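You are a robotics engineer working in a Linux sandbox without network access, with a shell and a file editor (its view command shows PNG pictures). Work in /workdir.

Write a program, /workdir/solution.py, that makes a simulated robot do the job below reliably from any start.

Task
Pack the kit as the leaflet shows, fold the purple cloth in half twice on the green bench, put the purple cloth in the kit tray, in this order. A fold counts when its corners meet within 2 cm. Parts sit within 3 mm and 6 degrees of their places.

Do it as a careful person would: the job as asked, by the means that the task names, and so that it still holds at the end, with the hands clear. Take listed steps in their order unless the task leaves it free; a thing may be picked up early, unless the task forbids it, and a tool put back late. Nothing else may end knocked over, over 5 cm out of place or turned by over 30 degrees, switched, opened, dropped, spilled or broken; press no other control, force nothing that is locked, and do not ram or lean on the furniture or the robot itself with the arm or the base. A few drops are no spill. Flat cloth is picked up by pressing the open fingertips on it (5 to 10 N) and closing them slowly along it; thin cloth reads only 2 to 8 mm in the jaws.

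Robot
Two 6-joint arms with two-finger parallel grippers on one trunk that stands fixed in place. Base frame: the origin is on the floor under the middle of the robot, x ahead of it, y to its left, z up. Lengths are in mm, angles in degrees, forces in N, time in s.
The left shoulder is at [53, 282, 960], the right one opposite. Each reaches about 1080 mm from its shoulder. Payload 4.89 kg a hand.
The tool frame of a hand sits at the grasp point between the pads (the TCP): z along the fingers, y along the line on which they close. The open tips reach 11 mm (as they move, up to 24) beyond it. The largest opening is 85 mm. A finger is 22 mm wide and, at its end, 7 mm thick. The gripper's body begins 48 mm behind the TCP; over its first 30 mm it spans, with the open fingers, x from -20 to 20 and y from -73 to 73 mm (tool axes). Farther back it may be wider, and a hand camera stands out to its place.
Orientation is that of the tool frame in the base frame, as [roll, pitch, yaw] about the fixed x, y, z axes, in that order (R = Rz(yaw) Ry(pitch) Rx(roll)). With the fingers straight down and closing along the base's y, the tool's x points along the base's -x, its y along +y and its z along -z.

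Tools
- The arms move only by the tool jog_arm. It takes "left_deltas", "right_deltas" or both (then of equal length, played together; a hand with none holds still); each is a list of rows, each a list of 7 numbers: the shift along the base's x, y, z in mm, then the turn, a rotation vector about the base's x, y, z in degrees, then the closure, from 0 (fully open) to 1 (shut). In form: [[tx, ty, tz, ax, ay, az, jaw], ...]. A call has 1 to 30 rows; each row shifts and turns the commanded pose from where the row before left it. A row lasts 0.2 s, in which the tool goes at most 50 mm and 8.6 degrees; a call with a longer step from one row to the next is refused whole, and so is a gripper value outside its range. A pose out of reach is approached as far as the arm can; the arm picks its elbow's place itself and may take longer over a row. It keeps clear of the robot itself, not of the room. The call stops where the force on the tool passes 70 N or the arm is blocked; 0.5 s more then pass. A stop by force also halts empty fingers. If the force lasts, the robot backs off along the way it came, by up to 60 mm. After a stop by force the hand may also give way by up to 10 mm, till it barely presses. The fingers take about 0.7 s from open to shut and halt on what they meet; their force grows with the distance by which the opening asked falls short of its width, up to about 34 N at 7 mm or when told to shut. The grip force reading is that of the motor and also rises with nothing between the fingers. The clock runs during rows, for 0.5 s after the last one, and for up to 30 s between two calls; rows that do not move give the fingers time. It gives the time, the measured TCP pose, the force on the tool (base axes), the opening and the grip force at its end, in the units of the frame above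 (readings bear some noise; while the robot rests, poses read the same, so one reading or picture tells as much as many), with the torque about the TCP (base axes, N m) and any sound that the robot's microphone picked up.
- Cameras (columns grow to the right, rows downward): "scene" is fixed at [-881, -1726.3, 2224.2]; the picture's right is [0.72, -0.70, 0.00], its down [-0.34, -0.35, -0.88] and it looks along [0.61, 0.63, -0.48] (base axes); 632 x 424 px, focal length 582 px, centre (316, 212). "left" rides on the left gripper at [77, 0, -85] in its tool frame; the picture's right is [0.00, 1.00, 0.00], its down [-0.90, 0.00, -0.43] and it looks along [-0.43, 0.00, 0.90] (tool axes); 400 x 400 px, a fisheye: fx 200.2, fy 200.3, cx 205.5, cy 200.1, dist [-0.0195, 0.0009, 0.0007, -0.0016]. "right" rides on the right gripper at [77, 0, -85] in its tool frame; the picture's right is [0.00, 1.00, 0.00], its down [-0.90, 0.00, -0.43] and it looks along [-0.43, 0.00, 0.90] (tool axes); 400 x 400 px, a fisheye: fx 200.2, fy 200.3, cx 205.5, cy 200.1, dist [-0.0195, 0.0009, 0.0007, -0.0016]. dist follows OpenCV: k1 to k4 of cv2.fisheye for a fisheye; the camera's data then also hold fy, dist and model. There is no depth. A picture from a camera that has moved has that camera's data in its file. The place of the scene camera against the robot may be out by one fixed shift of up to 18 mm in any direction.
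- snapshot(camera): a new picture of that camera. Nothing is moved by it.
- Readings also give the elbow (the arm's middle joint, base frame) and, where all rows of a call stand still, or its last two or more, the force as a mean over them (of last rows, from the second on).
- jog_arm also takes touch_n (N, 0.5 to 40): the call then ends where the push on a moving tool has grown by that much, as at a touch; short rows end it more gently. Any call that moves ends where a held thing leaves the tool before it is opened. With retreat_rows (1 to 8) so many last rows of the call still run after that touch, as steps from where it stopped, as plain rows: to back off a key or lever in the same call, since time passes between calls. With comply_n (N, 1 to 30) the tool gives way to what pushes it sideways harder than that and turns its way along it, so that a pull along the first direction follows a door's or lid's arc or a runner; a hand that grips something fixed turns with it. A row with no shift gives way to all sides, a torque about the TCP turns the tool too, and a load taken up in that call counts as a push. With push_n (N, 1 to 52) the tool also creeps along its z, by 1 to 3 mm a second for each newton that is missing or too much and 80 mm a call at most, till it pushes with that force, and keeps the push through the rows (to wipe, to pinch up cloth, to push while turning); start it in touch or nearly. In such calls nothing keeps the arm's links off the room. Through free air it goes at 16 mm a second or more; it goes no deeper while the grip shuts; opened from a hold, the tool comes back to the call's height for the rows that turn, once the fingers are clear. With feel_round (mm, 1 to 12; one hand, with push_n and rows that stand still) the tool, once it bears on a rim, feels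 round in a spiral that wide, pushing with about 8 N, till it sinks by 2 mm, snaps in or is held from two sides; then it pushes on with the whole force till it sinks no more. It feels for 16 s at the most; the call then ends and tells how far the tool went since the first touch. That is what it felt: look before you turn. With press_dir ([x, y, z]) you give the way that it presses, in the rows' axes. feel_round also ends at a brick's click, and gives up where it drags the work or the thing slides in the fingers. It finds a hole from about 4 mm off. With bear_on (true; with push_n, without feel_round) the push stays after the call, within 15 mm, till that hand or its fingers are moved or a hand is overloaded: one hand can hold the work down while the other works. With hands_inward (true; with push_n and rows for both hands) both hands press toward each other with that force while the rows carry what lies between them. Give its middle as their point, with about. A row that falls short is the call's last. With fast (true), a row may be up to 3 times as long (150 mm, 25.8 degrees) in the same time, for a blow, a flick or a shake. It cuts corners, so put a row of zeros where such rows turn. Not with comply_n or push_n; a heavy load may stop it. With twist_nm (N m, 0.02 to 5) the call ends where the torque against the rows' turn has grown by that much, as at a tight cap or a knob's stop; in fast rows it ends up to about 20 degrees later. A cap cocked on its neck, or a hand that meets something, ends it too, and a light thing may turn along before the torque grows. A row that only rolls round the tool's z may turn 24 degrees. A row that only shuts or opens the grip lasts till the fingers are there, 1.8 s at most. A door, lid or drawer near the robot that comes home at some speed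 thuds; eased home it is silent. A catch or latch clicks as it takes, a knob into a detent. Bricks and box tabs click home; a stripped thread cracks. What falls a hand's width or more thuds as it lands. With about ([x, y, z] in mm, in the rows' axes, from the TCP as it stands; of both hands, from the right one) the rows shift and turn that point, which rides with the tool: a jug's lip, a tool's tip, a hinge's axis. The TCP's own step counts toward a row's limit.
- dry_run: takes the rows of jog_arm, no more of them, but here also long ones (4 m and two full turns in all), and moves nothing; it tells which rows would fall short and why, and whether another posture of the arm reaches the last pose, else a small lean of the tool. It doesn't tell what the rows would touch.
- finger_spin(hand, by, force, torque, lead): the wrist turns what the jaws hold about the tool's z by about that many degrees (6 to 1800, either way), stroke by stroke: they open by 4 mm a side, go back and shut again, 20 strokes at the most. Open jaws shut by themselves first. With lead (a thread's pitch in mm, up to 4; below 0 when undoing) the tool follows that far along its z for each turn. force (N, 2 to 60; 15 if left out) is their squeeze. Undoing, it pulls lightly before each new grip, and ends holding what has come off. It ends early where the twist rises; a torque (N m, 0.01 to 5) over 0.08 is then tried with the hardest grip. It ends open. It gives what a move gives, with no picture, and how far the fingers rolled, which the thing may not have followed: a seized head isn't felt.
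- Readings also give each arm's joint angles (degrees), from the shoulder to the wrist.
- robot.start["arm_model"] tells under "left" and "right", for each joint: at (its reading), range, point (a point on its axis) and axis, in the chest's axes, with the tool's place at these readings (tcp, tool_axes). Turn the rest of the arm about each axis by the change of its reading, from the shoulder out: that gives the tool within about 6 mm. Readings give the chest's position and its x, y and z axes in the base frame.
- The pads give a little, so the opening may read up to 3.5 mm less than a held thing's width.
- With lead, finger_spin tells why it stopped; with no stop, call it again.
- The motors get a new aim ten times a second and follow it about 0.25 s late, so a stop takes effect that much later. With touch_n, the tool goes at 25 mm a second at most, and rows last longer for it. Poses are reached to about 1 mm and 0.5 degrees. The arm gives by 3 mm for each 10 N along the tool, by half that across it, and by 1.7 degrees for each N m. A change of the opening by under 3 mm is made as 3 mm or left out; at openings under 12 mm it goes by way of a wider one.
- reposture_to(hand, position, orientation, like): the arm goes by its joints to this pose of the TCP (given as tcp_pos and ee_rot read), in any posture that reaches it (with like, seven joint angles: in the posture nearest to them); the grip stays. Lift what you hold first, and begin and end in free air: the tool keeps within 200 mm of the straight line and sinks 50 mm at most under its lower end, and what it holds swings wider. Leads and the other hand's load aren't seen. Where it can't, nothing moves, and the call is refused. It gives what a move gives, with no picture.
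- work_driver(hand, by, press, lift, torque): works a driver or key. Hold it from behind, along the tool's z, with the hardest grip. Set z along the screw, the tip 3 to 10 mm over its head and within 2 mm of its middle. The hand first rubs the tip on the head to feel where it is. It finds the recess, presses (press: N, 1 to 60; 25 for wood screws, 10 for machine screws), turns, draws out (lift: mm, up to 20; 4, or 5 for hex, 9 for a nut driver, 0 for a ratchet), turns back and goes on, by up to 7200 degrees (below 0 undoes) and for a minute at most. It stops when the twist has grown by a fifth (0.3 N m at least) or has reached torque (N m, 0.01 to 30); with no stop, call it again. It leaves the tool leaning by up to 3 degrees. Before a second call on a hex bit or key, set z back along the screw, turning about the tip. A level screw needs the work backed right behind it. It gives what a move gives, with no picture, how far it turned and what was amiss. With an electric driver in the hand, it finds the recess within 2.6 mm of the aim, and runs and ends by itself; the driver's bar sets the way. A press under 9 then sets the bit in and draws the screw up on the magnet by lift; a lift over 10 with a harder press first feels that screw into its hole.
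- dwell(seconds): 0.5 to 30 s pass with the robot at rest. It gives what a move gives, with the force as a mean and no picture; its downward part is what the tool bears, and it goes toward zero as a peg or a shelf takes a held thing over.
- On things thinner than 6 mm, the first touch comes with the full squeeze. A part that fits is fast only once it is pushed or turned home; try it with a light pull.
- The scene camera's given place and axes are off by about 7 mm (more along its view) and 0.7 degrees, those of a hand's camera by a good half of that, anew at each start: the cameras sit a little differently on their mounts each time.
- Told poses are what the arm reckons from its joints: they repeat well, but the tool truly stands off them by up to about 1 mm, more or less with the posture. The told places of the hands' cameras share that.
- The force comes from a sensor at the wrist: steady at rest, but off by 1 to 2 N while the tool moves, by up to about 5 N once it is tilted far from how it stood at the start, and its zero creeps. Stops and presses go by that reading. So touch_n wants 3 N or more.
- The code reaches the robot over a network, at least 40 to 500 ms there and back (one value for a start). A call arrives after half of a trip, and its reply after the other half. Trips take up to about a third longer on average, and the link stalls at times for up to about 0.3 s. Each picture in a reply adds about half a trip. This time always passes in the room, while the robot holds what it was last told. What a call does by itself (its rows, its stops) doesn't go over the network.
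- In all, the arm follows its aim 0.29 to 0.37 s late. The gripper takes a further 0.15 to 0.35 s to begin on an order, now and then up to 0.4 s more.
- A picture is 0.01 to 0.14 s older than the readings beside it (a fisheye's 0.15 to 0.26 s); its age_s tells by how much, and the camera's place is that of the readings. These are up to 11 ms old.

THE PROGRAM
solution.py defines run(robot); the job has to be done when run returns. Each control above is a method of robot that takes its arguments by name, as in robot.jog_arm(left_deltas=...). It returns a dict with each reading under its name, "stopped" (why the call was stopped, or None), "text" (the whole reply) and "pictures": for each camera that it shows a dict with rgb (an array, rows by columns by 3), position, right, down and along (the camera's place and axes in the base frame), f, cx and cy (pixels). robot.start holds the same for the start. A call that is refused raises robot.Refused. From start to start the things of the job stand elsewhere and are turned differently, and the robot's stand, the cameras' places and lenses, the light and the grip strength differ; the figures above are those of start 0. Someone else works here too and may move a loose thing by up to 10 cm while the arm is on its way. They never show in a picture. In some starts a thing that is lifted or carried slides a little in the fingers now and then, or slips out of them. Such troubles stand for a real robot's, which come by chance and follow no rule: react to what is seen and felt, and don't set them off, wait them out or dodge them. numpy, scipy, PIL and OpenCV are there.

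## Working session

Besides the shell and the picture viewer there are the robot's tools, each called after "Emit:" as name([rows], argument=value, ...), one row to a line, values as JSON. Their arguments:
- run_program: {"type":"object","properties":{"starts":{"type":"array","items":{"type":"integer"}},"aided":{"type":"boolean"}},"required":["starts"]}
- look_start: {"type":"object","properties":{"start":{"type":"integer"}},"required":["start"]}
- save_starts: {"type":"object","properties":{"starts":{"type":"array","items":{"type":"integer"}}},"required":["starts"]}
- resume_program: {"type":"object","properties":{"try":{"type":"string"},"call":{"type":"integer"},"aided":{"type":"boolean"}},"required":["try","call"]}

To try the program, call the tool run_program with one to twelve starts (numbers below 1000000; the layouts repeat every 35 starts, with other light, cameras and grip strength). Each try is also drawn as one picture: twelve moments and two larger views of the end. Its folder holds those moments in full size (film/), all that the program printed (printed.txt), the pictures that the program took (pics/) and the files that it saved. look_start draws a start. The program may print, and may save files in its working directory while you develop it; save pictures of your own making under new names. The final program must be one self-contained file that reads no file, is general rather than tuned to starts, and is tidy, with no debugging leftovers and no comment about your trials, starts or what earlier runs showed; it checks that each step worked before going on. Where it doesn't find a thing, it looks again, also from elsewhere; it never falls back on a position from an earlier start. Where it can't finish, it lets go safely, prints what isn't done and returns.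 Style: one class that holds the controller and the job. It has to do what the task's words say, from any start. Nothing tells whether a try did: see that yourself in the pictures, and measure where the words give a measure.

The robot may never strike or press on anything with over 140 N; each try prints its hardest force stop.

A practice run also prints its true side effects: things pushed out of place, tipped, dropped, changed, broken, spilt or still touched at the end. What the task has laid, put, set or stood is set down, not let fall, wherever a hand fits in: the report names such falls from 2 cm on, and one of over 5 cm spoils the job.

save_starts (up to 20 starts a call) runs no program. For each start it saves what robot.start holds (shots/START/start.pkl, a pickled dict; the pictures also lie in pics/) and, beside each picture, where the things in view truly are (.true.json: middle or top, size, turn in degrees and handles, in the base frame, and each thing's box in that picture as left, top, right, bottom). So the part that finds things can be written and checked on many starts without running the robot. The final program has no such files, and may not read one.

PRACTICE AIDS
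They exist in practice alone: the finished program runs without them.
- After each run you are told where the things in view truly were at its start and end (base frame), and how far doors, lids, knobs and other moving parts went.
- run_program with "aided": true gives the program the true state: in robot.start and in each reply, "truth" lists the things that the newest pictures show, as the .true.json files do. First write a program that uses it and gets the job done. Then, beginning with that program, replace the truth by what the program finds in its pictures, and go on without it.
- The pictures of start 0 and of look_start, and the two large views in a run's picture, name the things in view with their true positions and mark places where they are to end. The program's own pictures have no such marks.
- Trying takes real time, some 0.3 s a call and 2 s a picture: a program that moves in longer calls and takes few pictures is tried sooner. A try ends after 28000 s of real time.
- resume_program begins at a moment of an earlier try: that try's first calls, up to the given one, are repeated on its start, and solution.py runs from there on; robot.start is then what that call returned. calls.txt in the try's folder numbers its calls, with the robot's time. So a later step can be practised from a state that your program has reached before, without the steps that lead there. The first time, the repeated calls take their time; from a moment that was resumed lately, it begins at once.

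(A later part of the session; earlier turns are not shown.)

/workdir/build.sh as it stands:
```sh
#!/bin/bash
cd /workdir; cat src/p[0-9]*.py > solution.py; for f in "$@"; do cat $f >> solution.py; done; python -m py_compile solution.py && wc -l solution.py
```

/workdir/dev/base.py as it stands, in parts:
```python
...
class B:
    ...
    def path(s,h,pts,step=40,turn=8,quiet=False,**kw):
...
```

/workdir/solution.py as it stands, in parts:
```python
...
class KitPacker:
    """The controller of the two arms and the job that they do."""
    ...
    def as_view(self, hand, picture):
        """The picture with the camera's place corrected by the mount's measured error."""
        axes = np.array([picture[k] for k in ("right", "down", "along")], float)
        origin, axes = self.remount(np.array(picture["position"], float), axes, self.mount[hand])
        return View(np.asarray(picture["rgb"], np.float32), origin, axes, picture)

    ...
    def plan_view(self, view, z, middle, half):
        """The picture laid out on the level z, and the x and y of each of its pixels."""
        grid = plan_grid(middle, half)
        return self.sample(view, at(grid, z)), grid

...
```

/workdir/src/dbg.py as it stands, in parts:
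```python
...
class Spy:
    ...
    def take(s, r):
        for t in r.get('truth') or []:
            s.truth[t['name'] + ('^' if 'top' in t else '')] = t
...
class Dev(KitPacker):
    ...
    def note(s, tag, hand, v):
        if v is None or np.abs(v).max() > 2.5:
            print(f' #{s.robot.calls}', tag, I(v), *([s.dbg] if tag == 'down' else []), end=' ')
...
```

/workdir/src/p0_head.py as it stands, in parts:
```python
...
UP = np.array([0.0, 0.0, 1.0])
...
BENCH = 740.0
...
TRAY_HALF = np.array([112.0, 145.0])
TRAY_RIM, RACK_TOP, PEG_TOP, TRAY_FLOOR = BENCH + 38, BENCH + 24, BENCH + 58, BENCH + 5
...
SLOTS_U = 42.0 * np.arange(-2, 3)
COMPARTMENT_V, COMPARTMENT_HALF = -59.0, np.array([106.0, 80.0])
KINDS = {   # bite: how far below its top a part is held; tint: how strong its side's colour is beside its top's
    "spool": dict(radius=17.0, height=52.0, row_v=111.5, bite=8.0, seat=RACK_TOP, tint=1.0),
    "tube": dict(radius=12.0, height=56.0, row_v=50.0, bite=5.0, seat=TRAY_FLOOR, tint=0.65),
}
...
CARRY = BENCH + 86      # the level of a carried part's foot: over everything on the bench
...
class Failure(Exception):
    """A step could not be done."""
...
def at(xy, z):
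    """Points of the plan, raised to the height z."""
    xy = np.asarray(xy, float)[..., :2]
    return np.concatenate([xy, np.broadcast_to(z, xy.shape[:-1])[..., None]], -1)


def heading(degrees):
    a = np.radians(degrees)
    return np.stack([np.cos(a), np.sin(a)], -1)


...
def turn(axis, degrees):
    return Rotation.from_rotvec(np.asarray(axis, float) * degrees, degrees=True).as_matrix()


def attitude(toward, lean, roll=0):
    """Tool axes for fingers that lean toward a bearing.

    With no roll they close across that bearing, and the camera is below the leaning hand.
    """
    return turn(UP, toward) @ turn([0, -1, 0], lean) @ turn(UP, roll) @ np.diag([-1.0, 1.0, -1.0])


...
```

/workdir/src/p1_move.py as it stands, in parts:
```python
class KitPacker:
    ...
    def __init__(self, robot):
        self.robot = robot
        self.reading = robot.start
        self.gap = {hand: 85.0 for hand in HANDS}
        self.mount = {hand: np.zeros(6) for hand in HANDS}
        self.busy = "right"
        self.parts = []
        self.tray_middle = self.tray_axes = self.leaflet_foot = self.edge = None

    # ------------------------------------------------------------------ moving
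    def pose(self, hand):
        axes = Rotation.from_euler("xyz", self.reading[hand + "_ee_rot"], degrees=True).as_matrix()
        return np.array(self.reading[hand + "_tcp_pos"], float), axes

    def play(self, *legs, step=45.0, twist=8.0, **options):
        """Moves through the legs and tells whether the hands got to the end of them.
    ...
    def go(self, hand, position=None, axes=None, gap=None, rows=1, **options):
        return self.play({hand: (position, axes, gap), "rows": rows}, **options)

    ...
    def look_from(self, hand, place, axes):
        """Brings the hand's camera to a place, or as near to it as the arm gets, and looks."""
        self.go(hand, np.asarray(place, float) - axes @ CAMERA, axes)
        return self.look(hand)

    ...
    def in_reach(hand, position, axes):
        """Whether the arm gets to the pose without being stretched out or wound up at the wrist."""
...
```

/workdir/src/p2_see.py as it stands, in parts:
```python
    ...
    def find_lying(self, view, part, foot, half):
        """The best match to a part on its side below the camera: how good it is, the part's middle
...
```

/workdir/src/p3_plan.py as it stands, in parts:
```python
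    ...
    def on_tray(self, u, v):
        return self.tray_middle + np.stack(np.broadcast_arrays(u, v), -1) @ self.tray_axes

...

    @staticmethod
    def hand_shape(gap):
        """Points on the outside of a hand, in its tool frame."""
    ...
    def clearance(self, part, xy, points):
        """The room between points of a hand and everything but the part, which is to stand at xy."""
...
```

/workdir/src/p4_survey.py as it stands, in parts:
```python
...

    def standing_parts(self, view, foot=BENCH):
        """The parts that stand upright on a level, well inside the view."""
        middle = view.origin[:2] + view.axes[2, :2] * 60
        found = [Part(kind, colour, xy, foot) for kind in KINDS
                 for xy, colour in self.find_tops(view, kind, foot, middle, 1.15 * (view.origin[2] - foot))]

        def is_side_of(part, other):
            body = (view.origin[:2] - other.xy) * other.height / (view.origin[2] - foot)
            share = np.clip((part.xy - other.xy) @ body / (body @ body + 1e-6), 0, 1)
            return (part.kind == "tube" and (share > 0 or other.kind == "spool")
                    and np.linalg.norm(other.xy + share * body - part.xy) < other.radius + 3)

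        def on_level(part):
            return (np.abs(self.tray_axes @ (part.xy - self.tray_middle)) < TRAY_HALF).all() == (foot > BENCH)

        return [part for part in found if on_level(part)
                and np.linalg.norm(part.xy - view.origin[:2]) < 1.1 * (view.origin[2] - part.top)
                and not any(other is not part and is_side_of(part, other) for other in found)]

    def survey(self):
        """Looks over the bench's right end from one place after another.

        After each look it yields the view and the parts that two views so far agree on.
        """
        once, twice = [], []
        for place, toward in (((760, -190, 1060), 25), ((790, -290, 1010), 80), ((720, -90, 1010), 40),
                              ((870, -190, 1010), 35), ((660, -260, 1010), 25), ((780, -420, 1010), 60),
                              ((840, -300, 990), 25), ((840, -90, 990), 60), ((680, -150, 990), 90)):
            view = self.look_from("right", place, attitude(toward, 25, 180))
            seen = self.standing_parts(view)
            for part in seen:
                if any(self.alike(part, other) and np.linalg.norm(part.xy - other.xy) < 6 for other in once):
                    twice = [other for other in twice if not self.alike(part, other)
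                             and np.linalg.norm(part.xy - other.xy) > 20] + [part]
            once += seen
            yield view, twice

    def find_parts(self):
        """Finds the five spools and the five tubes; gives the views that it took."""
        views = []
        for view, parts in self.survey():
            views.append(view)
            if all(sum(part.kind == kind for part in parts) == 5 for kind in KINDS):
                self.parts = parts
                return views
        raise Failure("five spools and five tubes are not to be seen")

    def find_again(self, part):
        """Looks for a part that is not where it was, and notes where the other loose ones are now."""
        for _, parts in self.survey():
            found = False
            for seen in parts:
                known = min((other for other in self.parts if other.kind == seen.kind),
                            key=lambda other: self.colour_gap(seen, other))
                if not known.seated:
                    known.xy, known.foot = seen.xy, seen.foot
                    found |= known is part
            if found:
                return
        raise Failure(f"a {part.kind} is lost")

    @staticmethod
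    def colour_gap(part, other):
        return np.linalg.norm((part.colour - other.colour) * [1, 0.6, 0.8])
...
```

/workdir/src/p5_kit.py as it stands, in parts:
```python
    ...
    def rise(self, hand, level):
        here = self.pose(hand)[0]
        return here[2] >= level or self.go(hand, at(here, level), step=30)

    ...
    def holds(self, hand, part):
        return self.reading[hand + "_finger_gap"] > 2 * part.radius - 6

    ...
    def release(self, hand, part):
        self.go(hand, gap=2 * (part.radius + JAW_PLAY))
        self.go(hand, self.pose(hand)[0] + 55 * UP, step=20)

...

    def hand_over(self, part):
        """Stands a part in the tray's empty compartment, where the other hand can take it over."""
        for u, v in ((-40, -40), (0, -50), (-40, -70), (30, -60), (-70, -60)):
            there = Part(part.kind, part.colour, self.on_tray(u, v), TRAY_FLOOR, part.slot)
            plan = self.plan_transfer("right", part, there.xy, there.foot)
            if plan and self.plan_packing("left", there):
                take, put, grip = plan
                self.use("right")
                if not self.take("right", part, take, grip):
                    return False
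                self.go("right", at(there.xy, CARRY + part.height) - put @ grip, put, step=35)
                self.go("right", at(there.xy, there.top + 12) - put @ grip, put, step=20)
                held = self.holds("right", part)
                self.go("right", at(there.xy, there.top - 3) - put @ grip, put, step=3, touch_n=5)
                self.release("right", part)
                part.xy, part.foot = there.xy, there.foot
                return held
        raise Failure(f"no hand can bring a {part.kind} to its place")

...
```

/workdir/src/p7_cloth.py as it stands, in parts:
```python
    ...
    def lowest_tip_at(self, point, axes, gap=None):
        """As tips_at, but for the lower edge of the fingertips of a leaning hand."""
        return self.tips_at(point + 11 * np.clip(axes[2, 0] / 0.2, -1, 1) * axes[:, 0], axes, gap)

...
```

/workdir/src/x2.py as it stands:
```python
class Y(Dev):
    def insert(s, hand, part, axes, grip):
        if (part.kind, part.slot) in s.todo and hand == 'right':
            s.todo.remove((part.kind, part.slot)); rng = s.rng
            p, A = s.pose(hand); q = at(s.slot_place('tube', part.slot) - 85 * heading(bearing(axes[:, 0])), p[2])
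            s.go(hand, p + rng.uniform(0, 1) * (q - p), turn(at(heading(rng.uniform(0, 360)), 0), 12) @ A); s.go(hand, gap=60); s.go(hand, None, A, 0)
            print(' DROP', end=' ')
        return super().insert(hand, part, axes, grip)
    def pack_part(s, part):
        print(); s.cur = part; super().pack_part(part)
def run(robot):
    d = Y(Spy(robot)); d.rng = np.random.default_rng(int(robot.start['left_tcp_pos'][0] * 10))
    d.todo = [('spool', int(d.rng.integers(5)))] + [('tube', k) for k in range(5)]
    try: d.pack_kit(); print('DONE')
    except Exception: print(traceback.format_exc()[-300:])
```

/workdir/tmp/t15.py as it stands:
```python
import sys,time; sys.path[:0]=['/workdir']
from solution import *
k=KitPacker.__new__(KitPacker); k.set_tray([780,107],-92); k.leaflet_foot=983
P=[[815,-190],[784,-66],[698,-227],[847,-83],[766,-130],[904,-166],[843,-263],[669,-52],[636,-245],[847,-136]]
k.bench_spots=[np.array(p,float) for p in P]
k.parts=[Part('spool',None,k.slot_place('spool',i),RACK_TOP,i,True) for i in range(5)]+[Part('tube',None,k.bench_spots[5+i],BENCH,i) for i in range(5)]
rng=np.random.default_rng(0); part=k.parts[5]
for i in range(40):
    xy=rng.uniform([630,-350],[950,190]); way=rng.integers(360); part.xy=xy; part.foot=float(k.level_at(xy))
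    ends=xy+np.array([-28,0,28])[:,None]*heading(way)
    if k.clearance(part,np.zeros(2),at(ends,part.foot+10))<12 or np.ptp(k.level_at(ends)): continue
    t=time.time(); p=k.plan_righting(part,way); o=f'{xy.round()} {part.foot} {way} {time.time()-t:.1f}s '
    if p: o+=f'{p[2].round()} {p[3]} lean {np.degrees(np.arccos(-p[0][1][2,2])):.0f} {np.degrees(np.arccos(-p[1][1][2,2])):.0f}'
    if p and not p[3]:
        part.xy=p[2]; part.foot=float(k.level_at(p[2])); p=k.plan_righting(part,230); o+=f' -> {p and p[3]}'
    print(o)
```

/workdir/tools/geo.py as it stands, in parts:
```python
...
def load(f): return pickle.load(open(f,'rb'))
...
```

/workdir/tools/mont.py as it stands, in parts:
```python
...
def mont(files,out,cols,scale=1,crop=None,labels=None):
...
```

```bash
cd /workdir; cat > tools/ed.py <<'E'
import glob
def sub(a,b,n=1):
    fs=[f for f in sorted(glob.glob('/workdir/src/p*.py')) if a in open(f).read()]
    if len(fs)!=1 and not (n==0 and fs): print('!!! NOT DONE',len(fs),a[:90]); return
    for f in fs:
        s=open(f).read()
        if n==1 and s.count(a)>1: print('!!! AMBIGUOUS',a[:90]); return
        open(f,'w').write(s.replace(a,b))
E
PYTHONPATH=tools python - <<'E'
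from ed import sub
sub('''        self.parts = []
        self.tray_middle = self.tray_axes = self.leaflet_foot = self.edge = None
''','''        self.parts, self.bench_spots = [], []
        self.view = self.tray_middle = self.tray_axes = self.leaflet_foot = self.edge = self.square = None
''')
sub('''    @staticmethod
    def hand_shape(gap):''','''    def level_at(self, xy):
        """The level on which a thing would stand at these points: the bench, the tray's floor or its rack."""
        uv = (xy - self.tray_middle) @ self.tray_axes.T
        in_hole = np.hypot(np.abs(uv[..., :1] - SLOTS_U).min(-1), uv[..., 1] - KINDS["tube"]["row_v"]) < 5
        sunk = in_hole | (uv[..., 1] < COMPARTMENT_V + COMPARTMENT_HALF[1])
        return np.select([(np.abs(uv) > TRAY_HALF).any(-1), sunk], [BENCH, TRAY_FLOOR], RACK_TOP)

    @staticmethod
    def hand_shape(gap):''')
s=open('src/p3_plan.py').read().rstrip('\n')+'''

    def plan_righting(self, part, way):
        """How the right hand takes a part that lies with its top toward a bearing, and sets it down
        on a free spot: upright, or else lying so that it can be stood up from there.

        Gives the hand's poses at both ends, the spot, and whether the part will stand; or None.
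        """
        axis, middle = at(heading(way), 0), at(part.xy, part.foot + part.radius)
        shape = self.hand_shape(2 * part.radius + 10)
        body = middle + np.array([end * axis + side * np.cross(UP, axis) for end, side in product(
            part.height / 2 * np.linspace(-1, 1, 3), (-part.radius, part.radius))])

        def room(tcp, axes, *load):
            if not (self.in_reach("right", tcp, axes) and self.in_reach("right", tcp + 110 * UP, axes)):
                return -np.inf
            points = np.vstack([tcp + shape @ axes.T, *load])
            floor = (points[:, 2] - self.level_at(points[:, :2])).min()
            return min(self.clearance(part, np.zeros(2), points), 5 * floor + 5, 8)

        takes = []
        for lean, roll, tilt, shift in product((-40, -20, 0, 20, 32, 45, 55), (0, 180), (0, -10, 10), (-6, -16, 6)):
            axes = turn(axis, tilt) @ attitude(way + 180, lean, roll)
            tcp = self.lowest_tip_at(at(middle + shift * axis, part.foot + 2 + 0.4 * abs(tilt)), axes)[0]
            takes.append((room(tcp, axes) - 0.2 * abs(tilt) - 0.1 * abs(shift + 6), tcp, axes, lean))
        takes.sort(key=lambda take: -take[0])
        spots = self.bench_spots + [self.on_tray(0, COMPARTMENT_V)]
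        upended = turn(np.cross(axis, UP), 90)
        for upright, least in product((True, False), (4, 0)):
            swings = [turn(UP, yaw) @ upended for yaw in range(0, 360, 20)] if upright else [turn(UP, 230 - way)]
            for (room_from, tcp, axes, lean), swing, spot in product(takes, swings, spots):
                if room_from > least and (lean > 30 or not upright):
                    there = at(spot, self.level_at(spot) + (part.height / 2 if upright else part.radius))
                    put = there + swing @ (tcp - middle), swing @ axes
                    if room(*put, there + (body - middle) @ swing.T + UP) > least:
                        return (tcp, axes), put, spot, upright
        return None

'''
open('src/p3_plan.py','w').write(s)
sub('''    def standing_parts(self, view, foot=BENCH):''','''    def standing_parts(self, view, foot):''')
sub('''        def on_level(part):
            return (np.abs(self.tray_axes @ (part.xy - self.tray_middle)) < TRAY_HALF).all() == (foot > BENCH)

        return [part for part in found if on_level(part)
''','''        return [part for part in found if self.level_at(part.xy) == foot
''')
sub('''    def survey(self):
        """Looks over the bench's right end from one place after another.

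        After each look it yields the view and the parts that two views so far agree on.
        """
        once, twice = [], []
        for place, toward in (((760, -190, 1060), 25), ((790, -290, 1010), 80), ((720, -90, 1010), 40),
                              ((870, -190, 1010), 35), ((660, -260, 1010), 25), ((780, -420, 1010), 60),
                              ((840, -300, 990), 25), ((840, -90, 990), 60), ((680, -150, 990), 90)):
            view = self.look_from("right", place, attitude(toward, 25, 180))
            seen = self.standing_parts(view)
''','''    def survey(self, *levels):
        """Looks over the bench's right end and the tray from one place after another.

        After each look it yields the view and the standing parts that two views so far agree on.
        """
        once, twice = [], []
        for place, toward in (((760, -190, 1060), 25), ((790, -290, 1010), 80), ((720, -90, 1010), 40),
                              ((870, -190, 1010), 35), ((660, -260, 1010), 25), ((780, -420, 1010), 60),
                              ((840, -300, 990), 25), ((840, -90, 990), 60), ((680, -150, 990), 90),
                              (at(self.tray_middle - [40, 0], 1010), 50), (at(self.tray_middle + [20, -60], 1010), 40)):
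            view = self.look_from("right", place, attitude(toward, 25, 180))
            seen = [part for foot in levels for part in self.standing_parts(view, foot)]
''')
sub('''        for view, parts in self.survey():
            views.append(view)
            if all(sum(part.kind == kind for part in parts) == 5 for kind in KINDS):
                self.parts = parts
''','''        for view, parts in self.survey(BENCH):
            views.append(view)
            if all(sum(part.kind == kind for part in parts) == 5 for kind in KINDS):
                self.parts, self.bench_spots = parts, [part.xy for part in parts]
''')
sub('''        """Looks for a part that is not where it was, and notes where the other loose ones are now."""
        for _, parts in self.survey():
            found = False
''','''        """Looks for a part that is not where it was, and notes where the other loose ones are now.

        A part that has fallen over is stood up again.
        """
        views = []
        for view, parts in self.survey(BENCH, TRAY_FLOOR, RACK_TOP):
            views.append(view)
            found = False
''')
sub('''            if found:
                return
        raise Failure(f"a {part.kind} is lost")
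''','''            if found:
                return
        matches = sorted((self.find_lying(view, part, TRAY_FLOOR, 170) for view in views), key=lambda m: -m[0])
        if not any(match > 0 and self.stand_up(part, xy) for match, xy, _ in matches[:4]):
            raise Failure(f"a {part.kind} is lost")
''')
sub('''    def hand_over(self, part):''','''    def set_down(self, hand, part, tcp, axes):
        """Brings the held part over a pose, lowers it till it touches and lets go."""
        self.go(hand, tcp + 90 * UP, axes, step=35)
        self.go(hand, tcp + 12 * UP, axes, step=20)
        self.go(hand, tcp - 4 * UP, axes, step=3, touch_n=5)
        self.release(hand, part)

    def stand_up(self, part, xy):
        """Stands up a part that lies near xy; False if it is not there or cannot be got at."""
        def unwind(gap=None):       # by way of the middle of the wrist's range
            self.rise("right", CARRY + 45)
            self.go("right", (self.pose("right")[0] + [760, -180, 900]) / 2, attitude(-15, 0), gap)

        for _ in range(4):
            view = self.look_from("right", at(xy, BENCH + 220), attitude(50, 25, 180))
            foot = float(self.level_at(xy))
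            match, xy, way = self.find_lying(view, part, foot, 60)
            if match < 0:
                return False
            part.xy, part.foot = xy, foot
            plan = self.plan_righting(part, way)
            self.note("righting", "right", [match * 100, *xy, way] + ([*plan[2], plan[3]] if plan else []))
            if plan is None:
                return False
            (tcp, axes), put, spot, upright = plan
            unwind(2 * part.radius + 10)
            self.play(*({"right": (tcp + up * UP, axes, None)} for up in (110, 62)))
            self.go("right", tcp, axes, step=5, touch_n=8)
            self.go("right", gap=0)
            held = self.holds("right", part)
            if held:
                unwind()
                self.set_down("right", part, *put)
                xy = spot
            else:
                self.release("right", part)
            unwind(85)
            if held and upright:
                part.xy, part.foot = spot, float(self.level_at(spot))
                return True
        return False

    def hand_over(self, part):''')
sub('''                self.go("right", at(there.xy, CARRY + part.height) - put @ grip, put, step=35)
                self.go("right", at(there.xy, there.top + 12) - put @ grip, put, step=20)
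                held = self.holds("right", part)
                self.go("right", at(there.xy, there.top - 3) - put @ grip, put, step=3, touch_n=5)
                self.release("right", part)
                part.xy, part.foot = there.xy, there.foot
                return held
''','''                self.set_down("right", part, at(there.xy, there.top) - put @ grip, put)
                part.xy, part.foot = there.xy, there.foot
                return True
''')
E
./build.sh src/dbg.py src/x2.py; python tmp/t15.py
```

```text
1547 solution.py
[ 834. -204.] 740.0 110 0.1s [784. -66.] True lean 32 58
[ 891. -349.] 740.0 141 0.0s [ 698. -227.] True lean 32 58
[686. 116.] 745.0 7 0.0s [ 815. -190.] False lean 20 20 -> True
[ 726. -122.] 740.0 194 0.0s [ 698. -227.] True lean 32 58
[ 639. -283.] 740.0 2 0.0s [ 815. -190.] True lean 55 35
[861. -66.] 740.0 48 0.0s [ 815. -190.] False lean 20 20 -> True
[729. -88.] 740.0 258 0.1s [ 698. -227.] True lean 32 58
[ 929. -157.] 740.0 320 0.0s [ 698. -227.] False lean 40 40 -> True
[ 813. -176.] 740.0 259 0.1s [ 698. -227.] True lean 32 58
[ 738. -139.] 740.0 213 0.1s [ 698. -227.] True lean 32 58
[ 915. -227.] 740.0 257 0.2s [ 698. -227.] True lean 33 58
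[ 882. -221.] 740.0 285 0.1s [ 815. -190.] False lean 20 20 -> True
[ 649. -168.] 740.0 315 0.2s [721. 109.] True lean 33 58
[ 678. -107.] 740.0 322 0.2s [ 815. -190.] True lean 45 45
[ 704. -322.] 740.0 286 0.2s [ 698. -227.] True lean 45 45
[ 759. -243.] 740.0 340 0.2s [721. 109.] True lean 32 58
[ 816. -189.] 740.0 32 0.1s [ 698. -227.] False lean 40 40 -> True
[ 747. -293.] 740.0 339 0.2s [721. 109.] True lean 32 58
[935. -80.] 740.0 158 0.0s [ 698. -227.] True lean 32 58
[ 934. -102.] 740.0 358 0.0s [ 815. -190.] False lean 20 20 -> True
[872. -81.] 740.0 151 0.1s [ 698. -227.] True lean 32 58
[ 936. -270.] 740.0 186 0.1s [ 698. -227.] True lean 32 58
```

Emit:
run_program(starts=[2,38,55], aided=true)

```text
start 2: the program ran to its end; ended at 339 s after 208 calls; force stops 0; side effects: none; picture: runs/064_start2/film.png
truly, at the start (base frame, mm): kit tray middle [779.0, 111.0, 769.0], turned -90.0 degrees; short black spool middle [657.0, -135.0, 766.0], turned 152.0 degrees; short red spool middle [830.0, -135.0, 766.0], turned 54.0 degrees; short teal spool middle [713.0, -239.0, 766.0], turned 142.0 degrees; short purple spool middle [772.0, -304.0, 766.0], turned 49.0 degrees; short white spool middle [888.0, -219.0, 766.0], turned -55.0 degrees; yellow bead tube middle [823.0, -55.0, 768.0], turned -22.0 degrees; pink bead tube middle [740.0, -141.0, 768.0], turned -60.0 degrees; blue bead tube middle [841.0, -277.0, 768.0], turned 10.0 degrees; orange bead tube middle [790.0, -188.0, 768.0], turned 4.0 degrees; green bead tube middle [869.0, -40.0, 768.0], turned 72.0 degrees; purple cloth middle [847.0, 415.0, 741.0], its own corners [[726.0, 568.0, 741.0], [695.0, 310.0, 741.0], [956.0, 272.0, 741.0], [988.0, 529.0, 741.0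]], 100% lying open; green bench top [875.0, 310.0, 740.0], turned -90.0 degrees; kit tray top [720.0, 111.0, 745.0], turned -90.0 degrees
truly, at the end (base frame, mm): kit tray middle [778.0, 114.0, 769.0], turned -90.0 degrees; short black spool middle [890.0, 199.0, 790.0], turned 132.0 degrees; short red spool middle [890.0, 156.0, 790.0], turned 68.0 degrees; short teal spool middle [890.0, 114.0, 790.0], turned 167.0 degrees; short purple spool middle [889.0, 73.0, 790.0], turned 69.0 degrees; short white spool middle [867.0, -71.0, 757.0], turned -109.0 degrees; yellow bead tube middle [821.0, -56.0, 768.0], turned -23.0 degrees; pink bead tube middle [740.0, -141.0, 768.0], turned -60.0 degrees; blue bead tube middle [841.0, -277.0, 768.0], turned 10.0 degrees; orange bead tube middle [790.0, -188.0, 768.0], turned 4.0 degrees; green bead tube middle [869.0, -40.0, 768.0], turned 72.0 degrees; purple cloth middle [847.0, 415.0, 741.0], its own corners [[726.0, 568.0, 741.0], [695.0, 310.0, 741.0], [956.0, 272.0, 741.0], [988.0, 529.0, 741.0]], 100% lying open; green bench top [875.0, 310.0, 740.0], turned -90.0 degrees; kit tray top [719.0, 114.0, 745.0], turned -90.0 degrees; class kit leaflet middle [1049.0, -62.0, 873.0], turned -89.0 degrees

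s0 #62 down [1, 0, 31] [ 0.4 -0.5] 
s1 #88 down [0, 0, 30] [ 0.1 -0.3] 
s2
s3
s4 DROP AGAIN 32  #199 righting [13, 899, 186, 320]  #202 righting [19, 869, -72, 340]  #205 righting [19, 864, -72, 160]  #208 righting [15, 908, 200, 272] find_again
    print('AGAIN', s.robot.n, end=' '); super().find_again(part); print(part.xy.round(), end=' ')
                                        ~~~~~~~~~~~~~~~~~~^^^^^^
  File "solution.py", line 685, in find_again
    raise Failure(f"a {part.kind} is lost")
<run_path>.Failure: a spool is lost

start 38: the program ran to its end; ended at 169 s after 131 calls; force stops 0; side effects: none; picture: runs/064_start38/film.png
truly, at the start (base frame, mm): kit tray middle [780.0, 107.0, 769.0], turned -92.0 degrees; short black spool middle [815.0, -190.0, 766.0], turned 113.0 degrees; short red spool middle [784.0, -66.0, 766.0], turned 127.0 degrees; short teal spool middle [698.0, -227.0, 766.0], turned -17.0 degrees; short purple spool middle [847.0, -83.0, 766.0], turned 129.0 degrees; short white spool middle [766.0, -130.0, 766.0], turned -72.0 degrees; yellow bead tube middle [904.0, -166.0, 768.0], turned 63.0 degrees; pink bead tube middle [843.0, -263.0, 768.0], turned -50.0 degrees; blue bead tube middle [669.0, -52.0, 768.0], turned 122.0 degrees; orange bead tube middle [636.0, -245.0, 768.0], turned -24.0 degrees; green bead tube middle [847.0, -136.0, 768.0], turned 96.0 degrees; purple cloth middle [833.0, 392.0, 741.0], its own corners [[661.0, 483.0, 741.0], [736.0, 234.0, 741.0], [990.0, 305.0, 741.0], [916.0, 553.0, 741.0]], 100% lying open; green bench top [875.0, 310.0, 740.0], turned -90.0 degrees; kit tray top [721.0, 109.0, 745.0], turned -92.0 degrees
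truly, at the end (base frame, mm): kit tray middle [781.0, 107.0, 769.0], turned -92.0 degrees; short black spool middle [896.0, 187.0, 790.0], turned 73.0 degrees; short red spool middle [758.0, 23.0, 762.0], turned 88.0 degrees; short teal spool middle [698.0, -227.0, 766.0], turned -17.0 degrees; short purple spool middle [847.0, -83.0, 766.0], turned 129.0 degrees; short white spool middle [766.0, -130.0, 766.0], turned -72.0 degrees; yellow bead tube middle [904.0, -166.0, 768.0], turned 63.0 degrees; pink bead tube middle [843.0, -263.0, 768.0], turned -50.0 degrees; blue bead tube middle [669.0, -52.0, 768.0], turned 122.0 degrees; green bead tube middle [847.0, -136.0, 768.0], turned 96.0 degrees; purple cloth middle [833.0, 392.0, 741.0], its own corners [[661.0, 483.0, 741.0], [736.0, 234.0, 741.0], [990.0, 305.0, 741.0], [916.0, 553.0, 741.0]], 100% lying open; green bench top [875.0, 310.0, 740.0], turned -90.0 degrees; kit tray top [722.0, 109.0, 745.0], turned -92.0 degrees; class kit leaflet middle [1053.0, -50.0, 873.0], turned -90.0 degrees

s0
s1 DROP AGAIN 20  #122 righting [38, 760, 23, 0]  #125 righting [38, 759, 22, 0]  #128 righting [38, 759, 22, 0]  #131 righting [39, 755, 22, 180] find_again
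    print('AGAIN', s.robot.n, end=' '); super().find_again(part); print(part.xy.round(), end=' ')
                                        ~~~~~~~~~~~~~~~~~~^^^^^^
  File "solution.py", line 685, in find_again
    raise Failure(f"a {part.kind} is lost")
<run_path>.Failure: a spool is lost

start 55: the program ran to its end; ended at 318 s after 242 calls; force stops 0; side effects: none; picture: runs/064_start55/film.png
truly, at the start (base frame, mm): kit tray middle [825.0, 70.0, 769.0], turned -91.0 degrees; short black spool middle [710.0, -315.0, 766.0], turned 35.0 degrees; short red spool middle [814.0, -112.0, 766.0], turned -44.0 degrees; short teal spool middle [678.0, -157.0, 766.0], turned -165.0 degrees; short purple spool middle [779.0, -211.0, 766.0], turned -49.0 degrees; short white spool middle [872.0, -230.0, 766.0], turned -119.0 degrees; yellow bead tube middle [887.0, -120.0, 768.0], turned -57.0 degrees; pink bead tube middle [744.0, -129.0, 768.0], turned -166.0 degrees; blue bead tube middle [943.0, -235.0, 768.0], turned 140.0 degrees; orange bead tube middle [767.0, -354.0, 768.0], turned 151.0 degrees; green bead tube middle [953.0, -111.0, 768.0], turned 50.0 degrees; purple cloth middle [847.0, 385.0, 741.0], its own corners [[736.0, 545.0, 741.0], [689.0, 289.0, 741.0], [947.0, 236.0, 741.0], [995.0, 491.0, 741.0]], 100% lying open; green bench top [925.0, 260.0, 740.0], turned -90.0 degrees; kit tray top [766.0, 71.0, 745.0], turned -91.0 degrees
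truly, at the end (base frame, mm): kit tray middle [824.0, 71.0, 769.0], turned -90.0 degrees; short black spool middle [937.0, 154.0, 790.0], turned -7.0 degrees; short red spool middle [936.0, 112.0, 790.0], turned -64.0 degrees; short teal spool middle [936.0, 70.0, 790.0], turned -155.0 degrees; short purple spool middle [936.0, 28.0, 790.0], turned -39.0 degrees; short white spool middle [935.0, -14.0, 790.0], turned -99.0 degrees; yellow bead tube middle [877.0, 53.0, 776.0], turned -1.0 degrees; pink bead tube middle [744.0, -129.0, 768.0], turned -166.0 degrees; blue bead tube middle [943.0, -235.0, 768.0], turned 140.0 degrees; orange bead tube middle [767.0, -354.0, 768.0], turned 151.0 degrees; green bead tube middle [953.0, -111.0, 768.0], turned 50.0 degrees; purple cloth middle [847.0, 385.0, 741.0], its own corners [[736.0, 545.0, 741.0], [689.0, 289.0, 741.0], [947.0, 236.0, 741.0], [995.0, 491.0, 741.0]], 100% lying open; green bench top [925.0, 260.0, 740.0], turned -90.0 degrees; kit tray top [765.0, 71.0, 745.0], turned -90.0 degrees; class kit leaflet middle [1103.0, -100.0, 873.0], turned -90.0 degrees

s0 DROP AGAIN 14 [751. -92.] 
s1
s2
s3
s4
t0 DROP AGAIN 39  find_again
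    print('AGAIN', s.robot.n, end=' '); super().find_again(part); print(part.xy.round(), end=' ')
                                        ~~~~~~~~~~~~~~~~~~^^^^^^
  File "solution.py", line 685, in find_again
    raise Failure(f"a {part.kind} is lost")
<run_path>.Failure: a tube is lost
```

```bash
cd /workdir; ls runs/064_start2/*stand_up* runs/064_start38/*stand_up* runs/064_start55/*stand_up*; cat > tmp/t16.py <<'E'
import sys,glob,pickle; sys.path[:0]=['/workdir/tools','/workdir']
import numpy as np; from mont import mont
import solution as S
ims=[];labs=[]
for f in sys.argv[1:]:
    p=pickle.load(open(f,'rb')); k=S.KitPacker.__new__(S.KitPacker); k.mount={'right':p['mount']}; v=k.as_view('right',p)
    im=k.plan_view(v,760,v.origin,100)[0]; ims.append(np.ascontiguousarray(np.clip(im,0,255).astype(np.uint8)[::-1,::-1])); labs.append(f.split('/')[-2][9:]+f.split('/')[-1][:5]+str(v.origin.round()))
mont(ims,'/workdir/tmp/a.png',4,2,labels=labs)
E
python tmp/t16.py $(ls runs/064_start2/*stand_up* | head -2) $(ls runs/064_start38/*stand_up* | head -1) $(ls runs/064_start55/*stand_up*) $(ls runs/064_start55/*survey* | tail -2)
```

```text
runs/064_start2/v044_right_stand_up.pkl
runs/064_start2/v045_right_stand_up.pkl
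runs/064_start2/v046_right_stand_up.pkl
runs/064_start2/v047_right_stand_up.pkl
runs/064_start38/v032_right_stand_up.pkl
runs/064_start38/v033_right_stand_up.pkl
runs/064_start38/v034_right_stand_up.pkl
runs/064_start38/v035_right_stand_up.pkl
runs/064_start55/v051_right_stand_up.pkl
```

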